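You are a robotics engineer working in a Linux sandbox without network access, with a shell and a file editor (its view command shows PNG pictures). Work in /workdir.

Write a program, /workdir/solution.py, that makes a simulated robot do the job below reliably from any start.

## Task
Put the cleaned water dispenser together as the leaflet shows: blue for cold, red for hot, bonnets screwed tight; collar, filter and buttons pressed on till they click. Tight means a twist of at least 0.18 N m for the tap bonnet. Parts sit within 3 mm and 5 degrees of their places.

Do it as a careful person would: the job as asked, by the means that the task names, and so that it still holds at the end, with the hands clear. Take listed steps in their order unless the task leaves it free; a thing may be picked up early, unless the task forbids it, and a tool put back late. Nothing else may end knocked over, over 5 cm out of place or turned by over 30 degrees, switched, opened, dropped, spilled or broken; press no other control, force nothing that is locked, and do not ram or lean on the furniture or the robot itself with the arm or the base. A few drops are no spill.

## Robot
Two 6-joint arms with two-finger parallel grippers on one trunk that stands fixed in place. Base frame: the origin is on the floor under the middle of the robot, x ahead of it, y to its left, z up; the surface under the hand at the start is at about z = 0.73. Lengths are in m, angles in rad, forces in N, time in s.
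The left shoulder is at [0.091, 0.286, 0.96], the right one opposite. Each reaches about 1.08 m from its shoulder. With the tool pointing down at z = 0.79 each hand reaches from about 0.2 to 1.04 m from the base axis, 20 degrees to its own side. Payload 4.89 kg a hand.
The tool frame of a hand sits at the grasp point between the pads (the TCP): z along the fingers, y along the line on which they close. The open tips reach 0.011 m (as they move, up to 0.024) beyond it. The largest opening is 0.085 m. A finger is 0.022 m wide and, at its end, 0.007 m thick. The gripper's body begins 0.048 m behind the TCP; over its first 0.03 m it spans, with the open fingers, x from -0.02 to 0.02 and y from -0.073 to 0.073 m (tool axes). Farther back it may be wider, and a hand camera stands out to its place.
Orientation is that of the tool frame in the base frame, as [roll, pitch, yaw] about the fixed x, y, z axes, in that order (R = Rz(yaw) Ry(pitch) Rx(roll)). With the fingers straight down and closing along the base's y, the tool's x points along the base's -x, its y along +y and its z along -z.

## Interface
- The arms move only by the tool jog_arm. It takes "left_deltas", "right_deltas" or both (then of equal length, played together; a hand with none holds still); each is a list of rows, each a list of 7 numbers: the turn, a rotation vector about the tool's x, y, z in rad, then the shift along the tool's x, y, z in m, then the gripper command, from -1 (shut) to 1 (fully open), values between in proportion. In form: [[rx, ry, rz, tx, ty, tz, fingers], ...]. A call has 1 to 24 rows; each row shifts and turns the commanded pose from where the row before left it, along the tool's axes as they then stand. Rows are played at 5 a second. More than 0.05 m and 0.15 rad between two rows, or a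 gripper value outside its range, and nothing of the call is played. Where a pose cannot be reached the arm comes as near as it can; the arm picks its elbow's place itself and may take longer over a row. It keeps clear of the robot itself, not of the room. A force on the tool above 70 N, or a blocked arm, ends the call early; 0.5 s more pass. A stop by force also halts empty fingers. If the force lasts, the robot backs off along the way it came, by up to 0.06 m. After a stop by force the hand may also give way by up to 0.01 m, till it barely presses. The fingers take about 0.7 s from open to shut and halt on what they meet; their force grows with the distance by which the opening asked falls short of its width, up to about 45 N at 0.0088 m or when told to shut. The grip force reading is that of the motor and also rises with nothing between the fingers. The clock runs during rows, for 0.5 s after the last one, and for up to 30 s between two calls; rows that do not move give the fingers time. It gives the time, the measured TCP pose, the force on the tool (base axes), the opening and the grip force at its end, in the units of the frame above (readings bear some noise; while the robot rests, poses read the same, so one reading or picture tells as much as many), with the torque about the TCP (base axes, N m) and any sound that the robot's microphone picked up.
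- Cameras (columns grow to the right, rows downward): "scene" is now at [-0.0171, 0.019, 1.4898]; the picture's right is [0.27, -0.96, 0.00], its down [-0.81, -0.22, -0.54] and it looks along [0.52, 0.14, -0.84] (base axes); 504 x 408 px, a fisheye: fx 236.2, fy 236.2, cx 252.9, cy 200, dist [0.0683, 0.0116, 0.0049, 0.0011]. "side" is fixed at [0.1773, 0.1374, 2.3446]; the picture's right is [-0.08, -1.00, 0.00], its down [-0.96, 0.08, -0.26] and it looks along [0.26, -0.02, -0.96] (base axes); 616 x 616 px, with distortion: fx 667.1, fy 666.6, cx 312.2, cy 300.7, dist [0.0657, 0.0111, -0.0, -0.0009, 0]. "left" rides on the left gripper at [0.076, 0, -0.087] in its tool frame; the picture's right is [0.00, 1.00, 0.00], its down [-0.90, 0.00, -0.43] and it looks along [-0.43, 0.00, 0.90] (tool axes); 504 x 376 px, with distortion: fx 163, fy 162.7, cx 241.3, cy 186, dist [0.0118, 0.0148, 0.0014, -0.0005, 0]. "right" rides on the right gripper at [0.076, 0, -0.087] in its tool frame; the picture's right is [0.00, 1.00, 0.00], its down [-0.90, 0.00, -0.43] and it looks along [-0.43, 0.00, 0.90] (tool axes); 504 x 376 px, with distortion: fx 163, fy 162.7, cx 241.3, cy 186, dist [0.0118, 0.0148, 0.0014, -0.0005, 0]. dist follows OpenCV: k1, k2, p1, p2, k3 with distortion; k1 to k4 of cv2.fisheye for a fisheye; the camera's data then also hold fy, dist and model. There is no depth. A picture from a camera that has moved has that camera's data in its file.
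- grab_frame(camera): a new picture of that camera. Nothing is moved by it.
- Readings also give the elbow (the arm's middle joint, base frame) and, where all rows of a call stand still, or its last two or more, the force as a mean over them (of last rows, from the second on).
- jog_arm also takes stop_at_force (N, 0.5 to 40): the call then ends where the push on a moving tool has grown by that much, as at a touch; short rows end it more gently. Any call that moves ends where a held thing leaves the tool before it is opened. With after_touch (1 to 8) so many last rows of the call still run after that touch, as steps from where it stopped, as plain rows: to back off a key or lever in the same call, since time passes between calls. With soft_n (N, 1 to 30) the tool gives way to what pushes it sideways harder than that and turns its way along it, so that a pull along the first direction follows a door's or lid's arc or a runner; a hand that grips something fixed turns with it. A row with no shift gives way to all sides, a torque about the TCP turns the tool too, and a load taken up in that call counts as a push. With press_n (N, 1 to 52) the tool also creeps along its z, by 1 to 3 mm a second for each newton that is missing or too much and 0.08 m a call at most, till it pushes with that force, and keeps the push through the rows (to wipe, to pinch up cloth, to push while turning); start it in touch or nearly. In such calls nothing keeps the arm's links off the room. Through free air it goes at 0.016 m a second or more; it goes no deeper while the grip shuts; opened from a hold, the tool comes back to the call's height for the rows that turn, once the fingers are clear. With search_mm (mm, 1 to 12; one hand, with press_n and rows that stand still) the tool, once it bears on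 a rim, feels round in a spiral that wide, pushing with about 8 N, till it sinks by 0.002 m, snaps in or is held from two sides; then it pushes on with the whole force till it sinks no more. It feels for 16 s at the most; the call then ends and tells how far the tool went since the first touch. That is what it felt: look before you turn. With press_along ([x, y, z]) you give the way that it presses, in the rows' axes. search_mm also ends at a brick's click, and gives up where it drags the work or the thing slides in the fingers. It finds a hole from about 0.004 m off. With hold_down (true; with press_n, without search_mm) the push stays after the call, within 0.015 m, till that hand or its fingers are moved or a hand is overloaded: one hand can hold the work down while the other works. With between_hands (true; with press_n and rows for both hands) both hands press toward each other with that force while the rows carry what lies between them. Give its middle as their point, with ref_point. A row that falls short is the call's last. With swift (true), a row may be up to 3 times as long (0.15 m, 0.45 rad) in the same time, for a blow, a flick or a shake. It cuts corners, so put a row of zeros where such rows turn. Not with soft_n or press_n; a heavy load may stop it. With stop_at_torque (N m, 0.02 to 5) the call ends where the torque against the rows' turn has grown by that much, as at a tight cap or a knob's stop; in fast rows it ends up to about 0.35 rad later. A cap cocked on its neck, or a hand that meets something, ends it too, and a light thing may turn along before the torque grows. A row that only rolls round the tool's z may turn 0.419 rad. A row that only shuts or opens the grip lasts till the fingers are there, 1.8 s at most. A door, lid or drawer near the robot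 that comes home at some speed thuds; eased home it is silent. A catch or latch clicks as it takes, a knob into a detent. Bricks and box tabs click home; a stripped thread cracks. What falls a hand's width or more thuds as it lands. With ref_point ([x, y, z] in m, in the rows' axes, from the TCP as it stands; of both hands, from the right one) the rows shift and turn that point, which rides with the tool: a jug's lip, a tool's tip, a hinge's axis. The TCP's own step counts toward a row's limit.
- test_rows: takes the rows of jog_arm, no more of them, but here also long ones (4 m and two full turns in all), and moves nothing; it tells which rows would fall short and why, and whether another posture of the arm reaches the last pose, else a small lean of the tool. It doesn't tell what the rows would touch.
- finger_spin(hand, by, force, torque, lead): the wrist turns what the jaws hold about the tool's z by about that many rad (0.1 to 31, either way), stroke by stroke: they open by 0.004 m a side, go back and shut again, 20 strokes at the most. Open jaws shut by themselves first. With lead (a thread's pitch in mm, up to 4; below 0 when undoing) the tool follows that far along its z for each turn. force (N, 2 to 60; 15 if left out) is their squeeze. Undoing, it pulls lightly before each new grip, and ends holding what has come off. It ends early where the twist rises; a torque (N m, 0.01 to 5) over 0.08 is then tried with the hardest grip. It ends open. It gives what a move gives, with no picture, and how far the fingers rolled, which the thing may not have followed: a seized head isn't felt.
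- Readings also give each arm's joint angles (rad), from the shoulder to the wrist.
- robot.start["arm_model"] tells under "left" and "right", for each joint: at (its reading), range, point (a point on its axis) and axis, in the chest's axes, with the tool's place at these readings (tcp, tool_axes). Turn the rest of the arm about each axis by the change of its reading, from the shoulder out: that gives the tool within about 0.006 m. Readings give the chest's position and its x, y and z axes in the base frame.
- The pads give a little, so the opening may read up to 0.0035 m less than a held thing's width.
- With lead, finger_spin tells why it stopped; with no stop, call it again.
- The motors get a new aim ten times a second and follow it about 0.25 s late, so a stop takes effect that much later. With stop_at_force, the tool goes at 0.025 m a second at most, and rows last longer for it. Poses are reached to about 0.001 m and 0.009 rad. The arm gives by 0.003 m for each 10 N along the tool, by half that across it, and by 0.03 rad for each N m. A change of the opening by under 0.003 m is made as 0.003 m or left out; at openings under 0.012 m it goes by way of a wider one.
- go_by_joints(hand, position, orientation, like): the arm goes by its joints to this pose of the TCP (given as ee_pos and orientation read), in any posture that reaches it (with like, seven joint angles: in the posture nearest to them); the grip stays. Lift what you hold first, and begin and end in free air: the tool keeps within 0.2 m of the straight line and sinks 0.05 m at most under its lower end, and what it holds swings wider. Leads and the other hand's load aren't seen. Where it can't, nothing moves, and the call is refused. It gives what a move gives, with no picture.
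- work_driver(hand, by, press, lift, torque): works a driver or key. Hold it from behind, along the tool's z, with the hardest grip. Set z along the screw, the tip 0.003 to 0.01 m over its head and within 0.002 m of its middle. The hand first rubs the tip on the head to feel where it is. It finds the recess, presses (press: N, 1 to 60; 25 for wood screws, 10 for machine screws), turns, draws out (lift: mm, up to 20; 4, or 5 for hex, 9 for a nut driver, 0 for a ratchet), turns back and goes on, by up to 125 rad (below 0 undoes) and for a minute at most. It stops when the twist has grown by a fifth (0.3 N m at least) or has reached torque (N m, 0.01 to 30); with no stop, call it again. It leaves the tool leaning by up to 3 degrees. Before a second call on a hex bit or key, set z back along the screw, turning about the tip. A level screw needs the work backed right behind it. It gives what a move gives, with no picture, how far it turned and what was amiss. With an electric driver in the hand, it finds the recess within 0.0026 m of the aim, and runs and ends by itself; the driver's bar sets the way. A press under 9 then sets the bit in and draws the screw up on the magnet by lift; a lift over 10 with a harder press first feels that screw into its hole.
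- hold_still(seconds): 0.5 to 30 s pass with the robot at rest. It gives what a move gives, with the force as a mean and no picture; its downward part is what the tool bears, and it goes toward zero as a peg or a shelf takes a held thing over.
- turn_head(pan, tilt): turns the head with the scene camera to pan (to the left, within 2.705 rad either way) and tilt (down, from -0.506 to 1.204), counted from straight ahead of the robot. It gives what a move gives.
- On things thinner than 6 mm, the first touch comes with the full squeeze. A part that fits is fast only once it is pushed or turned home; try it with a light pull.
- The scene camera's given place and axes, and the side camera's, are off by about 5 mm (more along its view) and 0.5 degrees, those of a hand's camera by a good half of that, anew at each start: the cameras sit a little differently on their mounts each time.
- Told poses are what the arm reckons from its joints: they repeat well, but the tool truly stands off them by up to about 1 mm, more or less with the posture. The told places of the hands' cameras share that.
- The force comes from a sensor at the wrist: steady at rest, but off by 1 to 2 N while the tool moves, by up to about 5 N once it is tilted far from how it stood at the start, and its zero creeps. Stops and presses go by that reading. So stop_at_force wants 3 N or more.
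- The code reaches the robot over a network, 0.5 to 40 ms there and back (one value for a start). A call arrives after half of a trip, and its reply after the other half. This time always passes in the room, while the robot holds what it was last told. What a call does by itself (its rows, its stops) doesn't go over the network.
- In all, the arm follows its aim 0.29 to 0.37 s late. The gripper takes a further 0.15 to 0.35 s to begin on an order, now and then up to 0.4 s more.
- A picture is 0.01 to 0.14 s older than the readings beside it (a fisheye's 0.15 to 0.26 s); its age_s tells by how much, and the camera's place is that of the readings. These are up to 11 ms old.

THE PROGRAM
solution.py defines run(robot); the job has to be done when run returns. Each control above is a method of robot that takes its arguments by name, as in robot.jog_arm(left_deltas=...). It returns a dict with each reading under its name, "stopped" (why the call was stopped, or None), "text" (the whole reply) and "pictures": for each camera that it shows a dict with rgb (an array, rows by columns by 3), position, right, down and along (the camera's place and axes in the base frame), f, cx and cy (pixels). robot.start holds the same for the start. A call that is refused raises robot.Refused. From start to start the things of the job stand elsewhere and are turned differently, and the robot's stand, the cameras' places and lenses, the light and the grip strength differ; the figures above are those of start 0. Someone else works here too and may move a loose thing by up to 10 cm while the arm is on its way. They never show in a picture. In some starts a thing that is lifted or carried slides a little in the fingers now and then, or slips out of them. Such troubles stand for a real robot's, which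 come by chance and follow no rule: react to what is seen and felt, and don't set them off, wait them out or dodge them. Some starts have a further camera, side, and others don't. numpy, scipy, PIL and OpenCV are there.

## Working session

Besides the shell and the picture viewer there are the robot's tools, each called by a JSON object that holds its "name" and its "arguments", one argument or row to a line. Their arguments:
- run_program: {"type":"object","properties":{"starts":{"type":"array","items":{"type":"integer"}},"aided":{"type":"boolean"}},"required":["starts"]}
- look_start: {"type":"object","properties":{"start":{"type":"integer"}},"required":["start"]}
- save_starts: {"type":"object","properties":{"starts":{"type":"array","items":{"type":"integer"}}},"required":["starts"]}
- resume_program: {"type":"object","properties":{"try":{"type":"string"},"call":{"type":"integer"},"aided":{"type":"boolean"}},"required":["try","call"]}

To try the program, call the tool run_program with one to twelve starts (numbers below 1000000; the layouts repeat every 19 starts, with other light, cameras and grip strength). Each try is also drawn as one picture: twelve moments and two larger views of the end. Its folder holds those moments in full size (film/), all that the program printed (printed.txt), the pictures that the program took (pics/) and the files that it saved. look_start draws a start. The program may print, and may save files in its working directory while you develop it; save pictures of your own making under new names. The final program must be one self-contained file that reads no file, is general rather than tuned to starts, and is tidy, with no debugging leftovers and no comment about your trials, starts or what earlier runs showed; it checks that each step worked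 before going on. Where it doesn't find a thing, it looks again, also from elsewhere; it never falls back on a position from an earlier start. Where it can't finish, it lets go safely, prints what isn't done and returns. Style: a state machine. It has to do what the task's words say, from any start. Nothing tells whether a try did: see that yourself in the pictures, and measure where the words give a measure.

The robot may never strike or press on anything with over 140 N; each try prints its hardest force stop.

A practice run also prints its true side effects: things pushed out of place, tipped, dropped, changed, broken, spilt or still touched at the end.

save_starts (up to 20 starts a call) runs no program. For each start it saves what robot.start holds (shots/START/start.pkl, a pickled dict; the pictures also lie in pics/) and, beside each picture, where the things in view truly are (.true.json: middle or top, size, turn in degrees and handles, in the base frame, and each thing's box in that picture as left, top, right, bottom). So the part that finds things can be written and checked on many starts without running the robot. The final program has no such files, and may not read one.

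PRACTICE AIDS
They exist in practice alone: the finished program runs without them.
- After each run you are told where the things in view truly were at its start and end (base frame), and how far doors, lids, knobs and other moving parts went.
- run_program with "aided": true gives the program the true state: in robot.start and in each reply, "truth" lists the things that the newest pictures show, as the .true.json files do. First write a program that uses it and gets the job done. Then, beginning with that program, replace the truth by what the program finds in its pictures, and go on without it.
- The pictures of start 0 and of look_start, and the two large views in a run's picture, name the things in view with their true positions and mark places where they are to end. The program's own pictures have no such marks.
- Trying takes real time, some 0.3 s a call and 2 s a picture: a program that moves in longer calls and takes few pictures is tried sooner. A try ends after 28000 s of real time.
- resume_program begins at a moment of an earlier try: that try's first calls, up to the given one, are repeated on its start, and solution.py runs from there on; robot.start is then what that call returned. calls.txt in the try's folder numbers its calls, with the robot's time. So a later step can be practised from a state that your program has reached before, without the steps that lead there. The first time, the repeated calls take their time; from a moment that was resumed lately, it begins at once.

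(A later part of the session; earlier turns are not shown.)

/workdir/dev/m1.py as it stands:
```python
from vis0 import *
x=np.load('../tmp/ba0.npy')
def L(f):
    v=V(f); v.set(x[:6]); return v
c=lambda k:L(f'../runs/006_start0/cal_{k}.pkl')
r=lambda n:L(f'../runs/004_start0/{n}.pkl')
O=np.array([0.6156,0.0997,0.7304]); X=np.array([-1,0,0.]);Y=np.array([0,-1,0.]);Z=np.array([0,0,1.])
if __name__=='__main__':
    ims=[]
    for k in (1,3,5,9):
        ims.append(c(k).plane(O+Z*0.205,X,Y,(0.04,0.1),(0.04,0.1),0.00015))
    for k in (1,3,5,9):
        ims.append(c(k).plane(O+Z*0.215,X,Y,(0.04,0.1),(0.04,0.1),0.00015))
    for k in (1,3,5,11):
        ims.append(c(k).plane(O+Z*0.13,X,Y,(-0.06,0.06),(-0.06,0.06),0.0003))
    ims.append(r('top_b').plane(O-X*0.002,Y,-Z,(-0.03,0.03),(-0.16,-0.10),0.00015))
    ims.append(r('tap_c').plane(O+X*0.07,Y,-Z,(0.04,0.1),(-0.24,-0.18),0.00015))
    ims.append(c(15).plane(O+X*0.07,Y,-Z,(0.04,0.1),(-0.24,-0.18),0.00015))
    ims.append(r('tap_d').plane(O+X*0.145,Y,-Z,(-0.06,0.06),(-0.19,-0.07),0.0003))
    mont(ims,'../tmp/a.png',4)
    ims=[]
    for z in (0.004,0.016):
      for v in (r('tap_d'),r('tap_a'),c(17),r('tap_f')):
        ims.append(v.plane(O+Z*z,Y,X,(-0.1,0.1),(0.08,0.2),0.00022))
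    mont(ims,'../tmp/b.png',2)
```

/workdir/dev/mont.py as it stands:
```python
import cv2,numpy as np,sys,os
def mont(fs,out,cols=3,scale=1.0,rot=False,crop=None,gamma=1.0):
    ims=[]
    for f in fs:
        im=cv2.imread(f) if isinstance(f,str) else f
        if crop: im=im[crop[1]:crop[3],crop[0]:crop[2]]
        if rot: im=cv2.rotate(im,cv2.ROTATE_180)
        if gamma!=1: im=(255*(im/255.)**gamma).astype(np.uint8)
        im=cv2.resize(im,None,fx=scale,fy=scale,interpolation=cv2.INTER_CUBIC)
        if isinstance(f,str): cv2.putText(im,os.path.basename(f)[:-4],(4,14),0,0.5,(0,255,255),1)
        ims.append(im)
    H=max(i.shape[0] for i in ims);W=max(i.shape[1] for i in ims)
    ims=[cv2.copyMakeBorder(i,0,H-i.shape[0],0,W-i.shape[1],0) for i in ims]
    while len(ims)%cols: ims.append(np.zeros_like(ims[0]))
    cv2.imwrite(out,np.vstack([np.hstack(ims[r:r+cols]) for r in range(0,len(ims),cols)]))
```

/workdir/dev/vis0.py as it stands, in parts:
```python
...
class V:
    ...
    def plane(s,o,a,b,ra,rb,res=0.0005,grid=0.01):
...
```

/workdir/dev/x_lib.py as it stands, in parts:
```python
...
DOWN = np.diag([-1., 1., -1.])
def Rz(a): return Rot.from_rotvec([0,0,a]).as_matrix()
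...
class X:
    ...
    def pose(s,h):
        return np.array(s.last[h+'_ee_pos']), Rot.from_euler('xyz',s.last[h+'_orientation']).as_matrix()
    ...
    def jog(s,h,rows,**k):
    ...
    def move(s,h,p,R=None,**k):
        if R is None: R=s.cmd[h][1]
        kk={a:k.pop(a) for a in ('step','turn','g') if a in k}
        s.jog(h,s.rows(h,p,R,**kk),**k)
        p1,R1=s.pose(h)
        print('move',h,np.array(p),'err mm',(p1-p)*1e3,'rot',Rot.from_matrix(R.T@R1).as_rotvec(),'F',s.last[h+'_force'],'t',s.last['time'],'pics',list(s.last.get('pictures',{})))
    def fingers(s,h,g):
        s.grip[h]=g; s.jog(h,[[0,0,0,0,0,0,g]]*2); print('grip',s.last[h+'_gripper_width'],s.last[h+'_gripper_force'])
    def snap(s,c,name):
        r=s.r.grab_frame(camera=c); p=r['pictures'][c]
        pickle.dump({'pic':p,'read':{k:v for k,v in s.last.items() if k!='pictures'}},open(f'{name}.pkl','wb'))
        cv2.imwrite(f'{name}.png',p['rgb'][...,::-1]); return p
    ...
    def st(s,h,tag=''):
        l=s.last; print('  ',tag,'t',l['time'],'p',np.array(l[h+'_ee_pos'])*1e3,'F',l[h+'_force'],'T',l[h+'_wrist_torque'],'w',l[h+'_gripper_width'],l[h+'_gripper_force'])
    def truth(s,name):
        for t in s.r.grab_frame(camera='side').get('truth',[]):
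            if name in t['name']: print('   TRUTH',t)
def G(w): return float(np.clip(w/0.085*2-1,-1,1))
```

View /workdir/tmp/a.png

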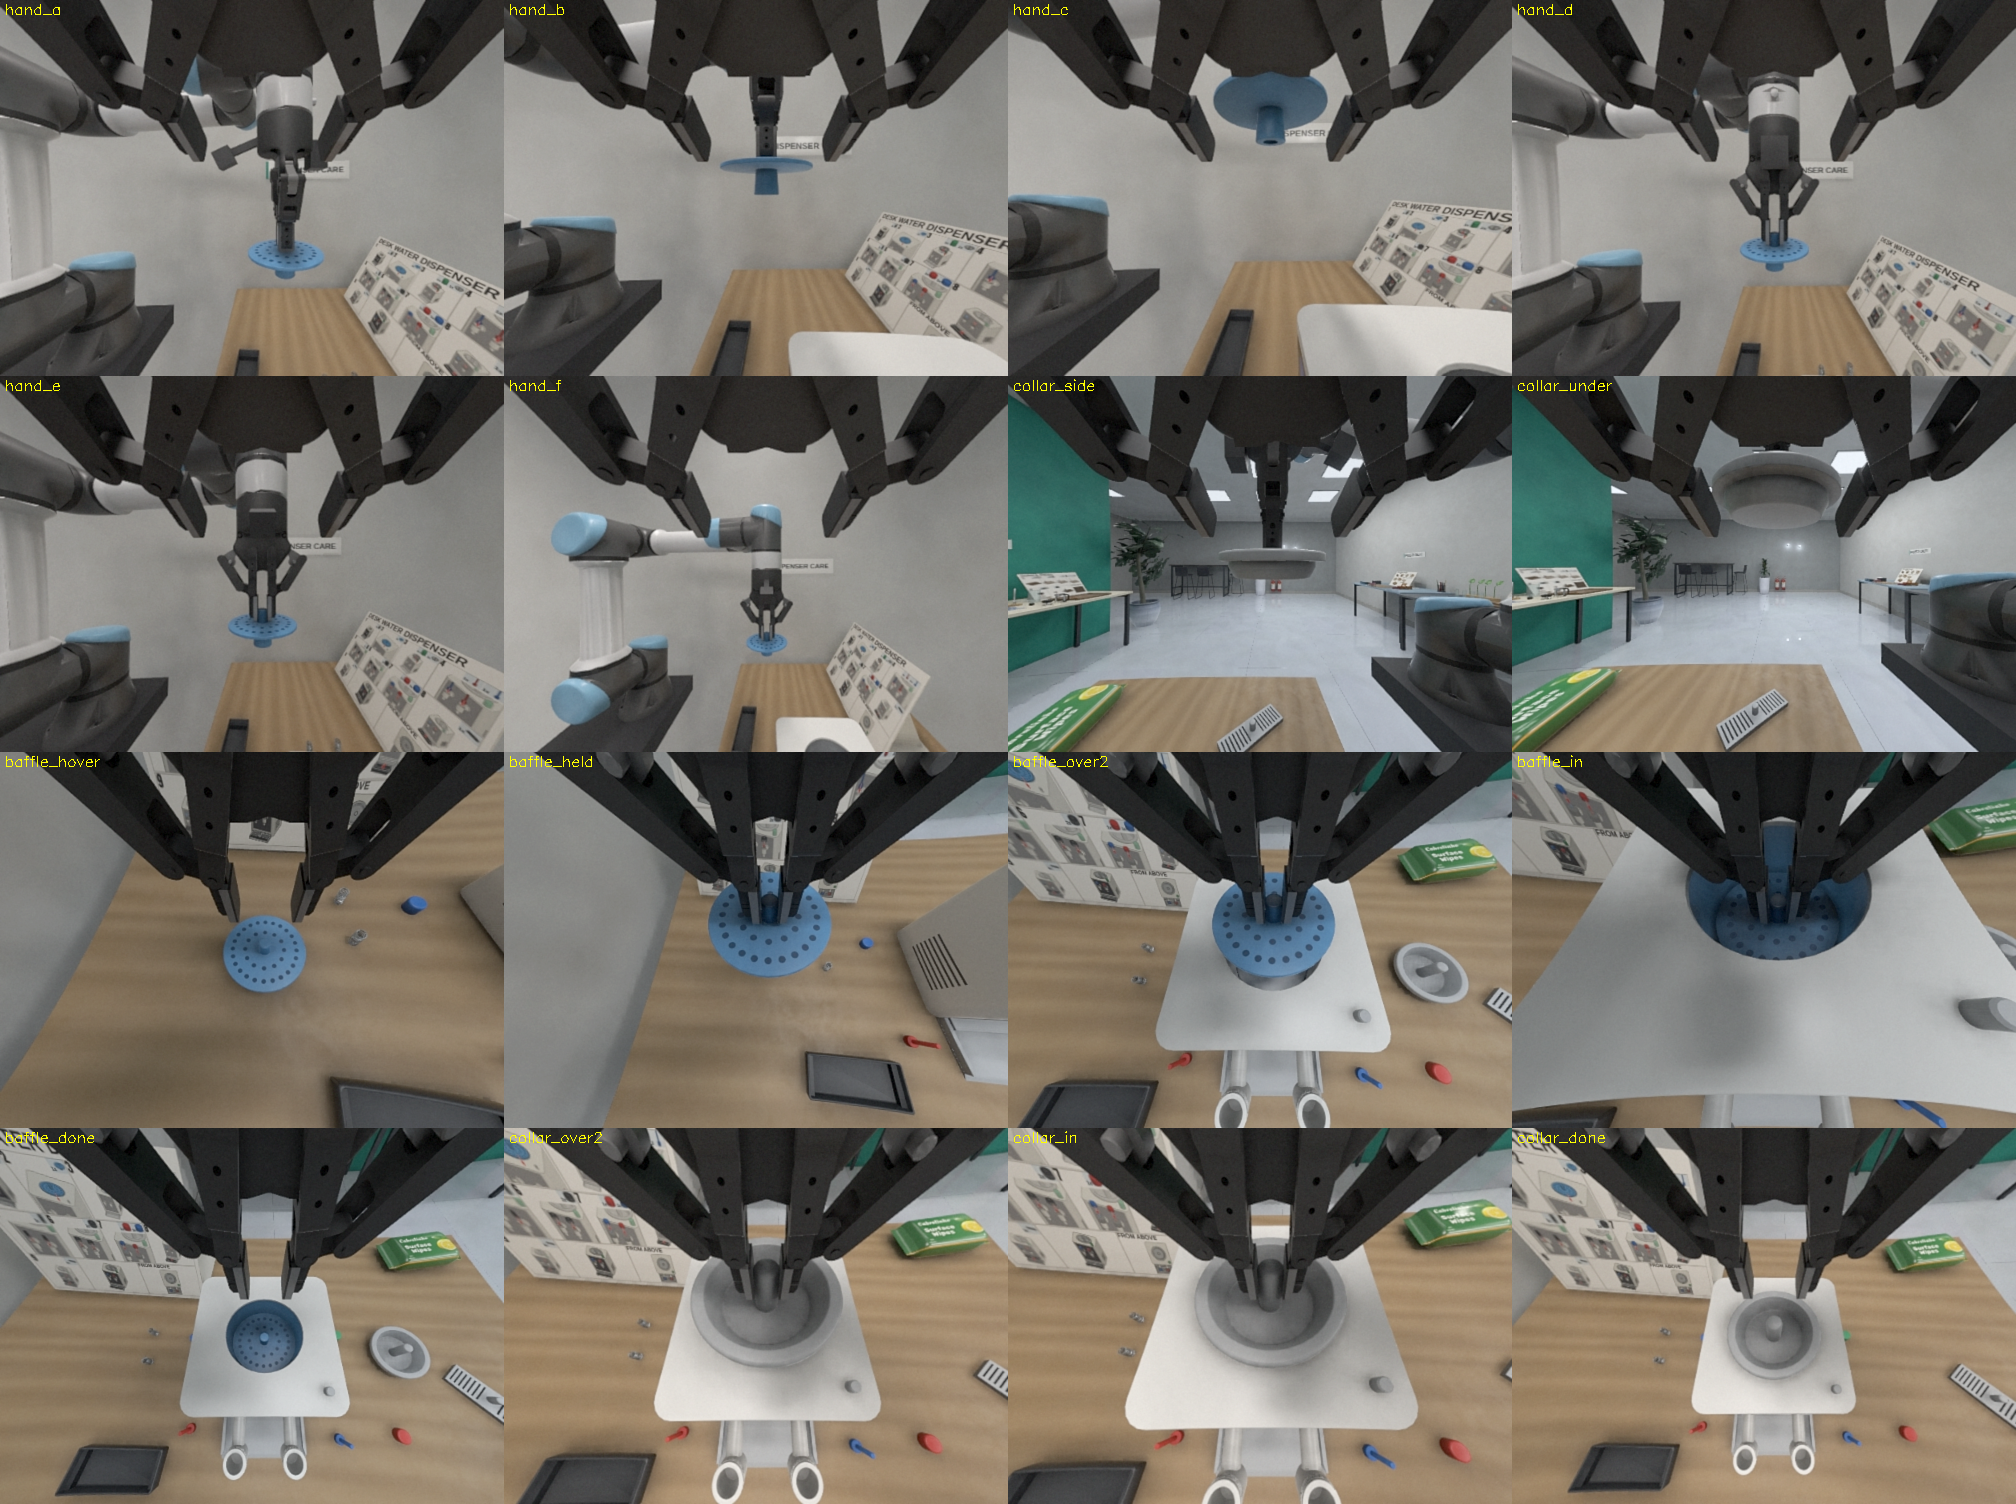

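```bash
cd /workdir/dev; cat > m2.py <<'EOF'
from m1 import *
q=lambda n:L(f'../runs/007_start0/{n}.pkl')
ims=[]
T=np.array([0.5,0.2,1.14])
for n in ('hand_a','hand_d','hand_e'):
    v=q(n); v.rgb=(255*(v.rgb/255.)**0.55).astype(np.uint8)
    ims.append(v.plane(v.read['left_ee_pos'],X,-Z,(-0.13,0.13),(-0.25,0.07),0.0004))
v=q('hand_b'); ims.append(v.plane(v.read['left_ee_pos'],X,-Z,(-0.065,0.065),(-0.05,0.07),0.0002))
v=V('../runs/007_start0/collar_side.pkl'); ims.append(v.plane(v.read['right_ee_pos'],X,-Z,(-0.065,0.065),(-0.05,0.07),0.0002))
v=q('hand_f'); ims.append(v.plane([0,0.85,0],-X,-Z,(-0.1,1.2),(-1.6,-0.6),0.002,0.05))
mont(ims,'../tmp/a.png',3)
EOF
python3 m2.py
```

```text
(no output)
```

View /workdir/tmp/a.png

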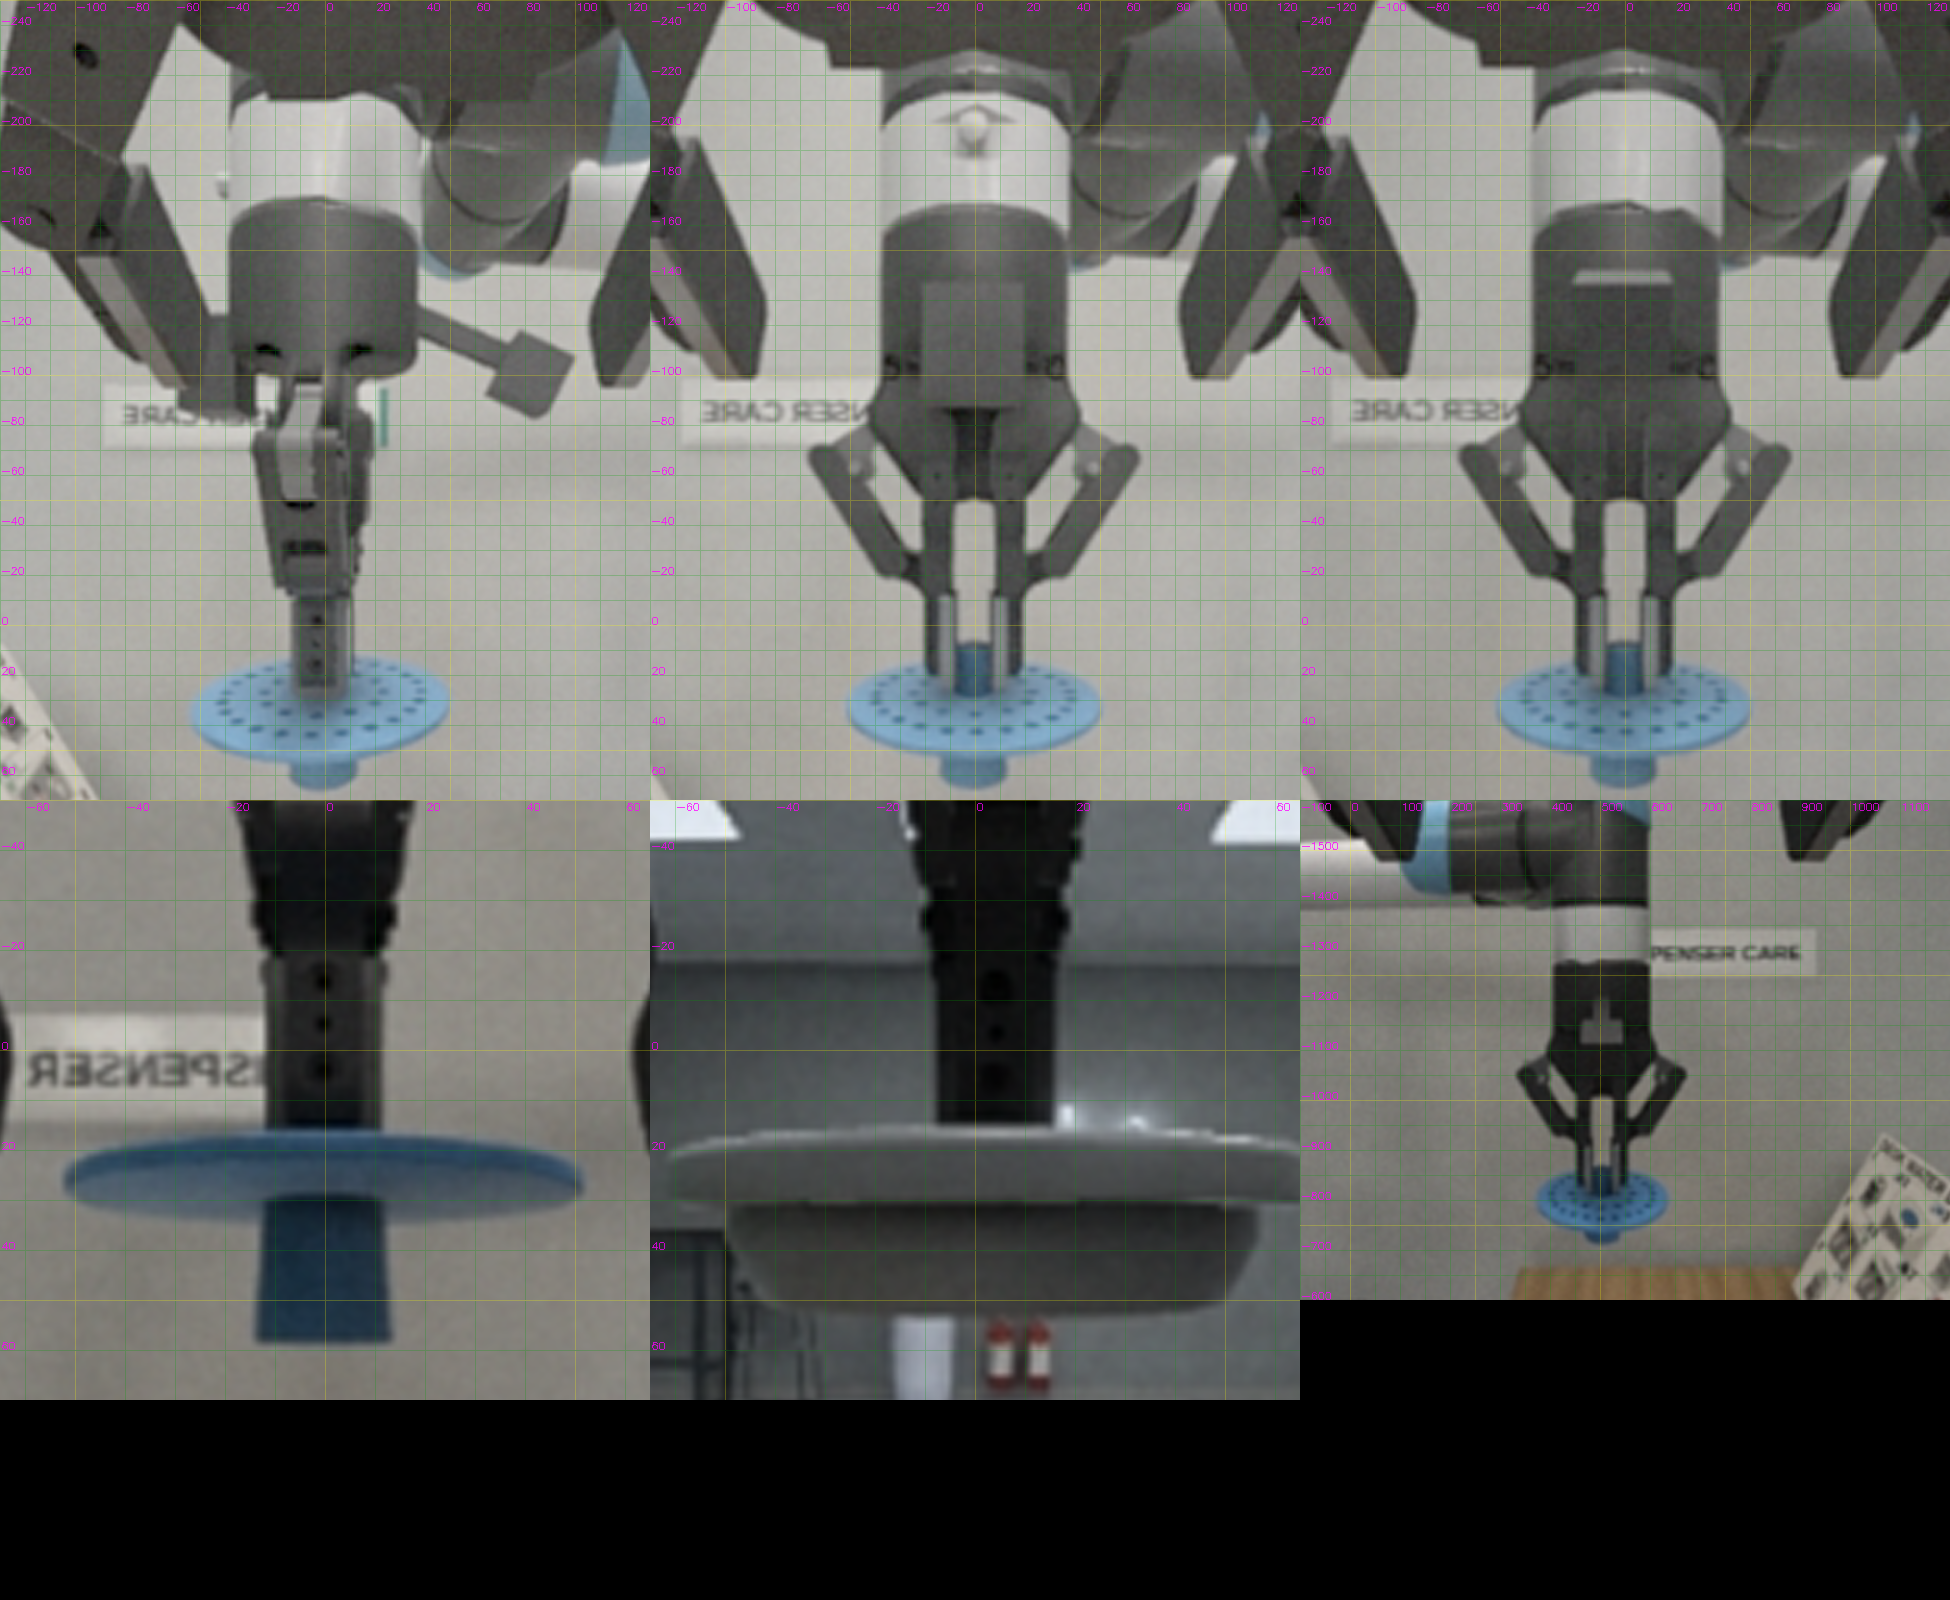

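```bash
cd /workdir; python3 - <<'EOF'
s=open('dev/x_lib.py').read()
s+='''
def sync(x,h):
    x.jog(h,[[0,0,0,0,0,-0.02,x.grip[h]]]*2); x.cmd[h]=x.pose(h)
def exact(x,h,p,R):
    x.move(h,p,R)
    for i in range(3):
        x.last=x.r.hold_still(seconds=0.5); e=np.array(p)-x.pose(h)[0]
        if np.hypot(*e[:2])<0.00035: break
        q=x.cmd[h][0]+e; x.move(h,q+[0.003,0.003,0.003],R); x.move(h,q,R)
    print('   exact',e*1e3)
def pick(x,h,p,w,name,R=DOWN,hz=1.02):
    x.move(h,[p[0],p[1],hz],R); x.fingers(h,G(w+0.02)); x.move(h,[p[0],p[1],p[2]+0.05],R); x.snap(h,name+'_hover')
    exact(x,h,p,R); x.snap(h,name+'_at'); x.fingers(h,-1); x.move(h,[p[0],p[1],p[2]+0.04],R); x.snap(h,name+'_held'); x.move(h,[p[0],p[1],hz],R)
def down(x,h,d,f=4,step=0.004):
    n=int(np.ceil(d/step)); x.jog(h,[[0,0,0,0,0,d/n,x.grip[h]]]*n,stop_at_force=f); x.st(h,'down')
'''
open('dev/x_lib.py','w').write(s)
EOF
cat dev/x_lib.py > solution.py; cat >> solution.py <<'EOF'
def run(robot):
    x=X(robot); h='right'; x.grip[h]=G(0.035)
    pick(x,h,[0.6765,-0.083,0.761],0.024,'filter',hz=1.03)
    x.move(h,[0.5456,0.0277,1.03]); exact(x,h,[0.5456,0.0277,0.985],DOWN); x.snap(h,'filter_over'); x.truth('filter')
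    down(x,h,0.03); x.truth('filter')
    for f in (10,20,30):
        x.jog(h,[[0,0,0,0,0,0,-1]]*5,press_n=f); x.st(h,f); x.truth('filter')
    x.fingers(h,G(0.04)); x.st(h); sync(x,h); x.snap(h,'filter_done')
    x.move(h,[0.5456,0.0277,1.03],DOWN)
    T=[0.4707,0.1347]
    pick(x,h,[0.4625,-0.051,0.797],0.007,'valve')
    x.move(h,[*T,1.02]); exact(x,h,[*T,0.970],DOWN); x.snap(h,'valve_over'); x.truth('valve')
    down(x,h,0.048); x.truth('valve');x.snap(h,'valve_in')
    x.fingers(h,G(0.02)); x.st(h); sync(x,h); x.truth('valve'); x.snap(h,'valve_done')
    x.move(h,[*T,1.03],DOWN)
    x.move('left',[0.35,0.6,1.15],DOWN)
    pick(x,h,[0.6155,0.375,0.767],0.014,'spring',hz=1.03)
    x.move(h,[*T,1.03]); exact(x,h,[*T,0.970],DOWN); x.snap(h,'spring_over'); x.truth('spring')
    down(x,h,0.052); x.truth('spring');x.snap(h,'spring_in')
    x.fingers(h,G(0.025)); x.st(h); sync(x,h); x.truth('spring'); x.truth('valve'); x.snap(h,'spring_done')
    x.move(h,[*T,1.03],DOWN)
    pick(x,h,[0.5615,-0.059,0.757],0.036,'bonnet',R=Rz(np.pi/2)@DOWN,hz=1.03)
    x.move(h,[*T,1.03],DOWN); exact(x,h,[*T,0.960],DOWN); x.snap(h,'bonnet_over'); x.truth('bonnet')
    down(x,h,0.052); x.truth('bonnet');x.snap(h,'bonnet_in')
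EOF
```

```text
(no output)
```

{"name": "resume_program", "arguments": {
  "try": "007_start0",
  "call": 86,
  "aided": true
}}

```text
start 0: the program ran to its end; ended at 264 s after 154 calls; force stops 9, the hardest at 104 N; side effects: wd cabinet is still touched; picture: runs/008_start0/film.png
truly, at the start (base frame, m): tank baffle middle [0.589, 0.503, 0.756], turned -92.0 degrees; tap valve middle [0.462, -0.051, 0.759], turned -124.0 degrees; tap spring middle [0.688, 0.382, 0.742], turned 71.0 degrees; tap valve middle [0.48, 0.249, 0.759], turned 142.0 degrees; tap spring middle [0.615, 0.375, 0.742], turned 70.0 degrees; drip pan middle [0.427, 0.364, 0.742], turned -94.0 degrees; drip grille middle [0.54, -0.372, 0.741], turned 39.0 degrees; bottle collar middle [0.637, -0.22, 0.758], turned -178.0 degrees; air filter middle [0.676, -0.083, 0.743], turned -122.0 degrees; tap bonnet middle [0.784, -0.002, 0.74], turned 23.0 degrees; tap button middle [0.673, 0.274, 0.738], turned 87.0 degrees; tap bonnet middle [0.561, -0.059, 0.74], turned -161.0 degrees; tap button middle [0.47, -0.174, 0.738], turned -146.0 degrees; desk water dispenser middle [0.57, 0.1, 0.837], turned -90.0 degrees; leaflet middle [0.902, 0.471, 0.863], turned -94.0 degrees
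truly, at the end (base frame, m): tank baffle middle [0.602, 0.077, 0.886], turned -67.0 degrees; tap valve middle [0.455, 0.045, 0.891], turned -92.0 degrees; tap spring middle [0.688, 0.382, 0.742], turned 71.0 degrees; tap valve middle [0.48, 0.249, 0.759], turned 142.0 degrees; tap spring middle [0.615, 0.375, 0.742], turned 70.0 degrees; drip pan middle [0.427, 0.364, 0.742], turned -94.0 degrees; drip grille middle [0.54, -0.372, 0.741], turned 39.0 degrees; bottle collar middle [0.602, 0.078, 0.945], turned -152.0 degrees; air filter middle [0.569, -0.019, 0.948], turned -93.0 degrees; tap bonnet middle [0.784, -0.002, 0.74], turned 23.0 degrees; tap button middle [0.673, 0.274, 0.738], turned 87.0 degrees; tap bonnet middle [0.567, -0.068, 0.74], turned -172.0 degrees; tap button middle [0.47, -0.174, 0.738], turned -146.0 degrees; desk water dispenser middle [0.56, 0.057, 0.837], turned -64.0 degrees
est press of base, trunk or arm so far: 51 N
   TEXT stops so far: 10, the hardest at 104 N
move right [0.4724 0.1358 0.964 ] err mm [ 1.5  1.3 -1.5] rot [ 0.0006 -0.001  -0.0004] F [0.1, -0.7, 0.3] t 255.1 pics []
   TEXT hardest press of base, trunk or arm so far: 51 N
   TEXT stops so far: 10, the hardest at 104 N
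move right [0.4694 0.1328 0.961 ] err mm [ 1.9  1.4 -1.6] rot [ 0.0006 -0.001  -0.0004] F [0.4, -0.3, 0.0] t 256.0 pics []
   TEXT hardest press of base, trunk or arm so far: 51 N
   TEXT stops so far: 10, the hardest at 104 N
move right [0.4717 0.1362 0.9644] err mm [ 1.7  1.8 -1.7] rot [ 0.0006 -0.003  -0.0004] F [0.5, -0.3, 0.0] t 257.9 pics []
   TEXT hardest press of base, trunk or arm so far: 51 N
   TEXT stops so far: 10, the hardest at 104 N
move right [0.4687 0.1332 0.9614] err mm [ 1.7  1.9 -1.7] rot [ 0.0006 -0.001  -0.0004] F [0.6, -0.2, -0.1] t 258.8 pics []
   TEXT hardest press of base, trunk or arm so far: 51 N
   TEXT stops so far: 10, the hardest at 104 N
move right [0.4719 0.1356 0.9646] err mm [ 1.3  1.7 -1.6] rot [ 0.0006 -0.003  -0.0004] F [0.3, -0.7, 0.0] t 260.8 pics []
   TEXT hardest press of base, trunk or arm so far: 51 N
   TEXT stops so far: 10, the hardest at 104 N
move right [0.4689 0.1326 0.9616] err mm [ 1.4  1.7 -2. ] rot [ 0.0006 -0.001  -0.0004] F [0.2, -0.3, 0.1] t 261.7 pics []
   exact [ 0.2 -0.6  0.2]
   TRUTH {'name': 'tap bonnet', 'centre': [0.784, -0.002, 0.74], 'size': [0.036, 0.036, 0.02], 'yaw': 23.0, 'tilt': 0, 'foot_top_z': [0.73, 0.75]}
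   TRUTH {'name': 'tap bonnet', 'centre': [0.567, -0.068, 0.74], 'size': [0.036, 0.036, 0.02], 'yaw': -172.0, 'tilt': 0, 'foot_top_z': [0.73, 0.75]}
   TEXT hardest press of base, trunk or arm so far: 51 N
   TEXT stops so far: 10, the hardest at 104 N
   TEXT stopped in row 7 (right hand): the force on the tool changed by as much as was asked; the commanded pose now lies on the row's line, as far along as the tool got
STOP stopped in row 7 (right hand): the force on the tool changed by as much as was asked; the commanded pose now lies on the row's line, as far along as the tool got
   down t 263.6 p [470.  135.3 943.6] F [-0.1, -0.3, -0.3] T [0.07, 0.08, 0.0] w 0.0 36.1
   TRUTH {'name': 'tap bonnet', 'centre': [0.784, -0.002, 0.74], 'size': [0.036, 0.036, 0.02], 'yaw': 23.0, 'tilt': 0, 'foot_top_z': [0.73, 0.75]}
   TRUTH {'name': 'tap bonnet', 'centre': [0.567, -0.068, 0.74], 'size': [0.036, 0.036, 0.02], 'yaw': -172.0, 'tilt': 0, 'foot_top_z': [0.73, 0.75]}
```

```bash
cd /workdir; ls runs; grep -v '^move' runs/008_*/printed.txt | cut -c1-220 ; cd dev; python3 -c "
from mont import *
import glob
d=glob.glob('../runs/008_*')[0]+'/'
mont([d+a+'_'+b+'.png' for a in 'filter valve spring bonnet'.split() for b in 'hover held over in done'.split() if os.path.exists(d+a+'_'+b+'.png')],'../tmp/a.png',5,2.2,True,(150,60,335,260),0.75)"
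```

```text
002_start1
003_start0
004_start0
006_start0
007_start0
008_start0
grip 0.0436 0.1
   exact [0.  0.3 0.2]
grip 0.0239 45.1
   exact [-0.3  0.   0.2]
   TRUTH {'name': 'air filter', 'centre': [0.545, 0.027, 0.967], 'size': [0.024, 0.024, 0.026], 'yaw': -122.0, 'tilt': 0, 'foot_top_z': [0.954, 0.98]}
   TEXT stopped in row 5 (right hand): the force on the tool changed by as much as was asked; the commanded pose now lies on the row's line, as far along as the tool got
STOP stopped in row 5 (right hand): the force on the tool changed by as much as was asked; the commanded pose now lies on the row's line, as far along as the tool got
   down t 137.0 p [545.9  27.9 974.1] F [-0.3, 0.0, -0.1] T [0.04, 0.04, -0.02] w 0.0239 44.9
   TRUTH {'name': 'air filter', 'centre': [0.545, 0.027, 0.956], 'size': [0.024, 0.024, 0.026], 'yaw': -122.0, 'tilt': 0, 'foot_top_z': [0.943, 0.969]}
   10 t 138.7 p [545.9  28.5 967.2] F [-1.6, -1.2, 11.1] T [0.02, 0.05, 0.01] w 0.0239 44.5
   TRUTH {'name': 'air filter', 'centre': [0.545, 0.028, 0.949], 'size': [0.024, 0.024, 0.026], 'yaw': -122.0, 'tilt': 0, 'foot_top_z': [0.936, 0.962]}
   20 t 140.5 p [545.9  28.5 967.1] F [-3.5, -0.3, 19.2] T [0.06, 0.11, 0.01] w 0.0239 44.6
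   TRUTH {'name': 'air filter', 'centre': [0.545, 0.028, 0.949], 'size': [0.024, 0.024, 0.026], 'yaw': -122.0, 'tilt': 0, 'foot_top_z': [0.936, 0.962]}
   30 t 142.2 p [545.9  28.6 967. ] F [-5.2, -1.4, 29.9] T [0.01, 0.16, 0.01] w 0.0239 45.1
   TRUTH {'name': 'air filter', 'centre': [0.545, 0.028, 0.949], 'size': [0.024, 0.024, 0.026], 'yaw': -122.0, 'tilt': 0, 'foot_top_z': [0.936, 0.962]}
grip 0.0396 0.0
    t 144.6 p [545.9  28.6 967.3] F [0.1, -0.3, 0.1] T [0.05, 0.0, 0.0] w 0.0396 0.0
grip 0.0268 0.0
   exact [ 0.1 -0.4  0.1]
grip 0.0068 43.7
   exact [-0.6 -0.2  0.5]
   TRUTH {'name': 'tap valve', 'centre': [0.47, 0.134, 0.933], 'size': [0.018, 0.018, 0.058], 'yaw': -124.0, 'tilt': 0, 'foot_top_z': [0.904, 0.962]}
   TRUTH {'name': 'tap valve', 'centre': [0.48, 0.249, 0.759], 'size': [0.018, 0.018, 0.058], 'yaw': 142.0, 'tilt': 0, 'foot_top_z': [0.73, 0.788]}
   TEXT stopped in row 12 (right hand): the force on the tool changed by as much as was asked; the commanded pose now lies on the row's line, as far along as the tool got
STOP stopped in row 12 (right hand): the force on the tool changed by as much as was asked; the commanded pose now lies on the row's line, as far along as the tool got
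   down t 179.7 p [469.9 134.7 929. ] F [0.1, -0.1, 1.6] T [0.03, 0.03, 0.03] w 0.0068 43.5
   TRUTH {'name': 'tap valve', 'centre': [0.47, 0.134, 0.891], 'size': [0.018, 0.018, 0.058], 'yaw': -124.0, 'tilt': 0, 'foot_top_z': [0.862, 0.92]}
   TRUTH {'name': 'tap valve', 'centre': [0.48, 0.249, 0.759], 'size': [0.018, 0.018, 0.058], 'yaw': 142.0, 'tilt': 0, 'foot_top_z': [0.73, 0.788]}
grip 0.02 0.1
    t 181.3 p [469.9 134.7 928.9] F [0.1, -0.3, 0.4] T [0.04, 0.0, 0.04] w 0.02 0.1
   TRUTH {'name': 'tap valve', 'centre': [0.47, 0.134, 0.891], 'size': [0.018, 0.018, 0.058], 'yaw': -124.0, 'tilt': 0, 'foot_top_z': [0.862, 0.92]}
   TRUTH {'name': 'tap valve', 'centre': [0.48, 0.249, 0.759], 'size': [0.018, 0.018, 0.058], 'yaw': 142.0, 'tilt': 0, 'foot_top_z': [0.73, 0.788]}
   TEXT right hand out of reach, approached as far as the arm can: row 6 (row 6: joint 3 at its end (1 is at the shoulder); short by 0.033 m and 0.0 rad)
grip 0.034 0.0
   TEXT the right forearm leant on something, up to 51 N
   TEXT hardest press of base, trunk or arm so far: 51 N
   TEXT right hand out of reach, approached as far as the arm can: row 2 (row 2: joint 3 at its end (1 is at the shoulder); short by 0.009 m and 0.0 rad)
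   TEXT the right forearm leant on something, up to 49 N
   TEXT hardest press of base, trunk or arm so far: 51 N
   TEXT stops so far: 1
   TEXT stopped in row 2 (right hand): the arm was blocked; the commanded pose is now the measured one
STOP stopped in row 2 (right hand): the arm was blocked; the commanded pose is now the measured one
   TEXT right hand out of reach, approached as far as the arm can: row 2 (row 2: joint 3 at its end (1 is at the shoulder); short by 0.027 m and 0.0 rad)
   TEXT hardest press of base, trunk or arm so far: 51 N
   TEXT stops so far: 1
   TEXT right hand out of reach, approached as far as the arm can: row 1 (row 1: joint 3 at its end (1 is at the shoulder); short by 0.023 m and 0.0 rad)
   TEXT hardest press of base, trunk or arm so far: 51 N
   TEXT stops so far: 1
   TEXT the right forearm leant on something, up to 11 N
   TEXT hardest press of base, trunk or arm so far: 51 N
   TEXT stops so far: 1
   TEXT right hand out of reach, approached as far as the arm can: row 1 (row 1: joint 3 at its end (1 is at the shoulder); short by 0.019 m and 0.0 rad)
   TEXT the right forearm leant on something, up to 9 N
   TEXT hardest press of base, trunk or arm so far: 51 N
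   TEXT stops so far: 1
   TEXT the right forearm leant on something, up to 21 N
   TEXT hardest press of base, trunk or arm so far: 51 N
   TEXT stops so far: 1
   exact [31.9 32.7 -3.8]
   TEXT the right forearm leant on something, up to 9 N
   TEXT hardest press of base, trunk or arm so far: 51 N
   TEXT stops so far: 1
grip 0.0 36.1
   TEXT the right forearm leant on something, up to 10 N
   TEXT hardest press of base, trunk or arm so far: 51 N
   TEXT stops so far: 1
   TEXT hardest press of base, trunk or arm so far: 51 N
   TEXT stops so far: 1
   TEXT hardest press of base, trunk or arm so far: 51 N
   TEXT stops so far: 1
   TEXT hardest press of base, trunk or arm so far: 51 N
   TEXT stops so far: 1
   TEXT hardest press of base, trunk or arm so far: 51 N
   TEXT stops so far: 1
   TEXT hardest press of base, trunk or arm so far: 51 N
   TEXT stops so far: 1
   TEXT hardest press of base, trunk or arm so far: 51 N
   TEXT stops so far: 1
   TEXT hardest press of base, trunk or arm so far: 51 N
   TEXT stops so far: 1
   TEXT hardest press of base, trunk or arm so far: 51 N
   TEXT stops so far: 1
   TEXT hardest press of base, trunk or arm so far: 51 N
   TEXT stops so far: 1
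   exact [-0.3 -0.4 -0.1]
   TRUTH {'name': 'tap spring', 'centre': [0.688, 0.382, 0.742], 'size': [0.014, 0.014, 0.024], 'yaw': 71.0, 'tilt': 0, 'foot_top_z': [0.73, 0.754]}
   TRUTH {'name': 'tap spring', 'centre': [0.615, 0.375, 0.742], 'size': [0.014, 0.014, 0.024], 'yaw': 70.0, 'tilt': 0, 'foot_top_z': [0.73, 0.754]}
   TEXT hardest press of base, trunk or arm so far: 51 N
   TEXT stops so far: 1
   TEXT stopped in row 6 (right hand): the force on the tool changed by as much as was asked; the commanded pose now lies on the row's line, as far along as the tool got
STOP stopped in row 6 (right hand): the force on the tool changed by as much as was asked; the commanded pose now lies on the row's line, as far along as the tool got
   down t 222.2 p [471.1 135.4 959.5] F [0.0, -0.4, 1.0] T [0.05, 0.0, 0.01] w 0.0 36.0
   TRUTH {'name': 'tap spring', 'centre': [0.688, 0.382, 0.742], 'size': [0.014, 0.014, 0.024], 'yaw': 71.0, 'tilt': 0, 'foot_top_z': [0.73, 0.754]}
   TRUTH {'name': 'tap spring', 'centre': [0.615, 0.375, 0.742], 'size': [0.014, 0.014, 0.024], 'yaw': 70.0, 'tilt': 0, 'foot_top_z': [0.73, 0.754]}
   TEXT hardest press of base, trunk or arm so far: 51 N
   TEXT stops so far: 1
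grip 0.0248 0.0
    t 223.8 p [471.  135.4 959.8] F [0.1, -0.6, 0.9] T [0.07, 0.08, 0.01] w 0.0248 0.0
   TEXT hardest press of base, trunk or arm so far: 51 N
   TEXT stops so far: 1
   TRUTH {'name': 'tap spring', 'centre': [0.688, 0.382, 0.742], 'size': [0.014, 0.014, 0.024], 'yaw': 71.0, 'tilt': 0, 'foot_top_z': [0.73, 0.754]}
   TRUTH {'name': 'tap spring', 'centre': [0.615, 0.375, 0.742], 'size': [0.014, 0.014, 0.024], 'yaw': 70.0, 'tilt': 0, 'foot_top_z': [0.73, 0.754]}
   TRUTH {'name': 'tap valve', 'centre': [0.442, 0.053, 0.891], 'size': [0.018, 0.018, 0.058], 'yaw': -95.0, 'tilt': 0, 'foot_top_z': [0.862, 0.92]}
   TRUTH {'name': 'tap valve', 'centre': [0.48, 0.249, 0.759], 'size': [0.018, 0.018, 0.058], 'yaw': 142.0, 'tilt': 0, 'foot_top_z': [0.73, 0.788]}
   TEXT hardest press of base, trunk or arm so far: 51 N
   TEXT stops so far: 1
   TEXT hardest press of base, trunk or arm so far: 51 N
   TEXT stops so far: 1
   TEXT hardest press of base, trunk or arm so far: 51 N
   TEXT stops so far: 1
grip 0.056 0.1
   TEXT hardest press of base, trunk or arm so far: 51 N
   TEXT stops so far: 2, the hardest at 70 N
   TEXT stopped in row 6 (right hand): the force on the tool passed its limit at 70 N (the readings are from after the stop); the commanded pose is now the measured one
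STOP stopped in row 6 (right hand): the force on the tool passed its limit at 70 N (the readings are from after the stop); the commanded pose is now the measured one
   TEXT hardest press of base, trunk or arm so far: 51 N
   TEXT stops so far: 3, the hardest at 70 N
   TEXT stopped in row 3 (right hand): the force on the tool passed its limit at 70 N (the readings are from after the stop); the commanded pose is now the measured one
STOP stopped in row 3 (right hand): the force on the tool passed its limit at 70 N (the readings are from after the stop); the commanded pose is now the measured one
   TEXT hardest press of base, trunk or arm so far: 51 N
   TEXT stops so far: 4, the hardest at 99 N
   TEXT stopped in row 3 (right hand): the force on the tool passed its limit at 99 N (the readings are from after the stop); the commanded pose is now the measured one
STOP stopped in row 3 (right hand): the force on the tool passed its limit at 99 N (the readings are from after the stop); the commanded pose is now the measured one
   TEXT hardest press of base, trunk or arm so far: 51 N
   TEXT stops so far: 5, the hardest at 99 N
   TEXT stopped in row 3 (right hand): the force on the tool passed its limit at 75 N (the readings are from after the stop); the commanded pose is now the measured one
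STOP stopped in row 3 (right hand): the force on the tool passed its limit at 75 N (the readings are from after the stop); the commanded pose is now the measured one
   TEXT hardest press of base, trunk or arm so far: 51 N
   TEXT stops so far: 6, the hardest at 99 N
   TEXT stopped in row 3 (right hand): the force on the tool passed its limit at 78 N (the readings are from after the stop); the commanded pose is now the measured one
STOP stopped in row 3 (right hand): the force on the tool passed its limit at 78 N (the readings are from after the stop); the commanded pose is now the measured one
   TEXT heard: snap
   TEXT hardest press of base, trunk or arm so far: 51 N
   TEXT stops so far: 7, the hardest at 99 N
   TEXT stopped in row 3 (right hand): the force on the tool passed its limit at 75 N (the readings are from after the stop); the commanded pose is now the measured one
STOP stopped in row 3 (right hand): the force on the tool passed its limit at 75 N (the readings are from after the stop); the commanded pose is now the measured one
   TEXT hardest press of base, trunk or arm so far: 51 N
   TEXT stops so far: 8, the hardest at 104 N
   TEXT stopped in row 3 (right hand): the force on the tool passed its limit at 104 N (the readings are from after the stop); the commanded pose is now the measured one
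STOP stopped in row 3 (right hand): the force on the tool passed its limit at 104 N (the readings are from after the stop); the commanded pose is now the measured one
   TEXT hardest press of base, trunk or arm so far: 51 N
   TEXT stops so far: 9, the hardest at 104 N
   TEXT stopped in row 3 (right hand): the force on the tool passed its limit at 99 N (the readings are from after the stop); the commanded pose is now the measured one
STOP stopped in row 3 (right hand): the force on the tool passed its limit at 99 N (the readings are from after the stop); the commanded pose is now the measured one
   exact [   3.1   -1.2 -116.2]
   TEXT hardest press of base, trunk or arm so far: 51 N
   TEXT stops so far: 9, the hardest at 104 N
grip 0.0065 44.9
   TEXT hardest press of base, trunk or arm so far: 51 N
   TEXT stops so far: 10, the hardest at 104 N
   TEXT stopped in row 2 (right hand): the force on the tool passed its limit at 70 N (the readings are from after the stop); the commanded pose is now the measured one
STOP stopped in row 2 (right hand): the force on the tool passed its limit at 70 N (the readings are from after the stop); the commanded pose is now the measured one
   TEXT hardest press of base, trunk or arm so far: 51 N
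   TEXT stops so far: 10, the hardest at 104 N
   TEXT hardest press of base, trunk or arm so far: 51 N
   TEXT stops so far: 10, the hardest at 104 N
   TEXT hardest press of base, trunk or arm so far: 51 N
   TEXT stops so far: 10, the hardest at 104 N
   TEXT hardest press of base, trunk or arm so far: 51 N
   TEXT stops so far: 10, the hardest at 104 N
   TEXT hardest press of base, trunk or arm so far: 51 N
   TEXT stops so far: 10, the hardest at 104 N
   TEXT hardest press of base, trunk or arm so far: 51 N
   TEXT stops so far: 10, the hardest at 104 N
   TEXT hardest press of base, trunk or arm so far: 51 N
   TEXT stops so far: 10, the hardest at 104 N
   TEXT hardest press of base, trunk or arm so far: 51 N
   TEXT stops so far: 10, the hardest at 104 N
   TEXT hardest press of base, trunk or arm so far: 51 N
   TEXT stops so far: 10, the hardest at 104 N
   exact [ 0.2 -0.6  0.2]
   TRUTH {'name': 'tap bonnet', 'centre': [0.784, -0.002, 0.74], 'size': [0.036, 0.036, 0.02], 'yaw': 23.0, 'tilt': 0, 'foot_top_z': [0.73, 0.75]}
   TRUTH {'name': 'tap bonnet', 'centre': [0.567, -0.068, 0.74], 'size': [0.036, 0.036, 0.02], 'yaw': -172.0, 'tilt': 0, 'foot_top_z': [0.73, 0.75]}
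   TEXT hardest press of base, trunk or arm so far: 51 N
   TEXT stops so far: 10, the hardest at 104 N
   TEXT stopped in row 7 (right hand): the force on the tool changed by as much as was asked; the commanded pose now lies on the row's line, as far along as the tool got
STOP stopped in row 7 (right hand): the force on the tool changed by as much as was asked; the commanded pose now lies on the row's line, as far along as the tool got
   down t 263.6 p [470.  135.3 943.6] F [-0.1, -0.3, -0.3] T [0.07, 0.08, 0.0] w 0.0 36.1
   TRUTH {'name': 'tap bonnet', 'centre': [0.784, -0.002, 0.74], 'size': [0.036, 0.036, 0.02], 'yaw': 23.0, 'tilt': 0, 'foot_top_z': [0.73, 0.75]}
   TRUTH {'name': 'tap bonnet', 'centre': [0.567, -0.068, 0.74], 'size': [0.036, 0.036, 0.02], 'yaw': -172.0, 'tilt': 0, 'foot_top_z': [0.73, 0.75]}
```

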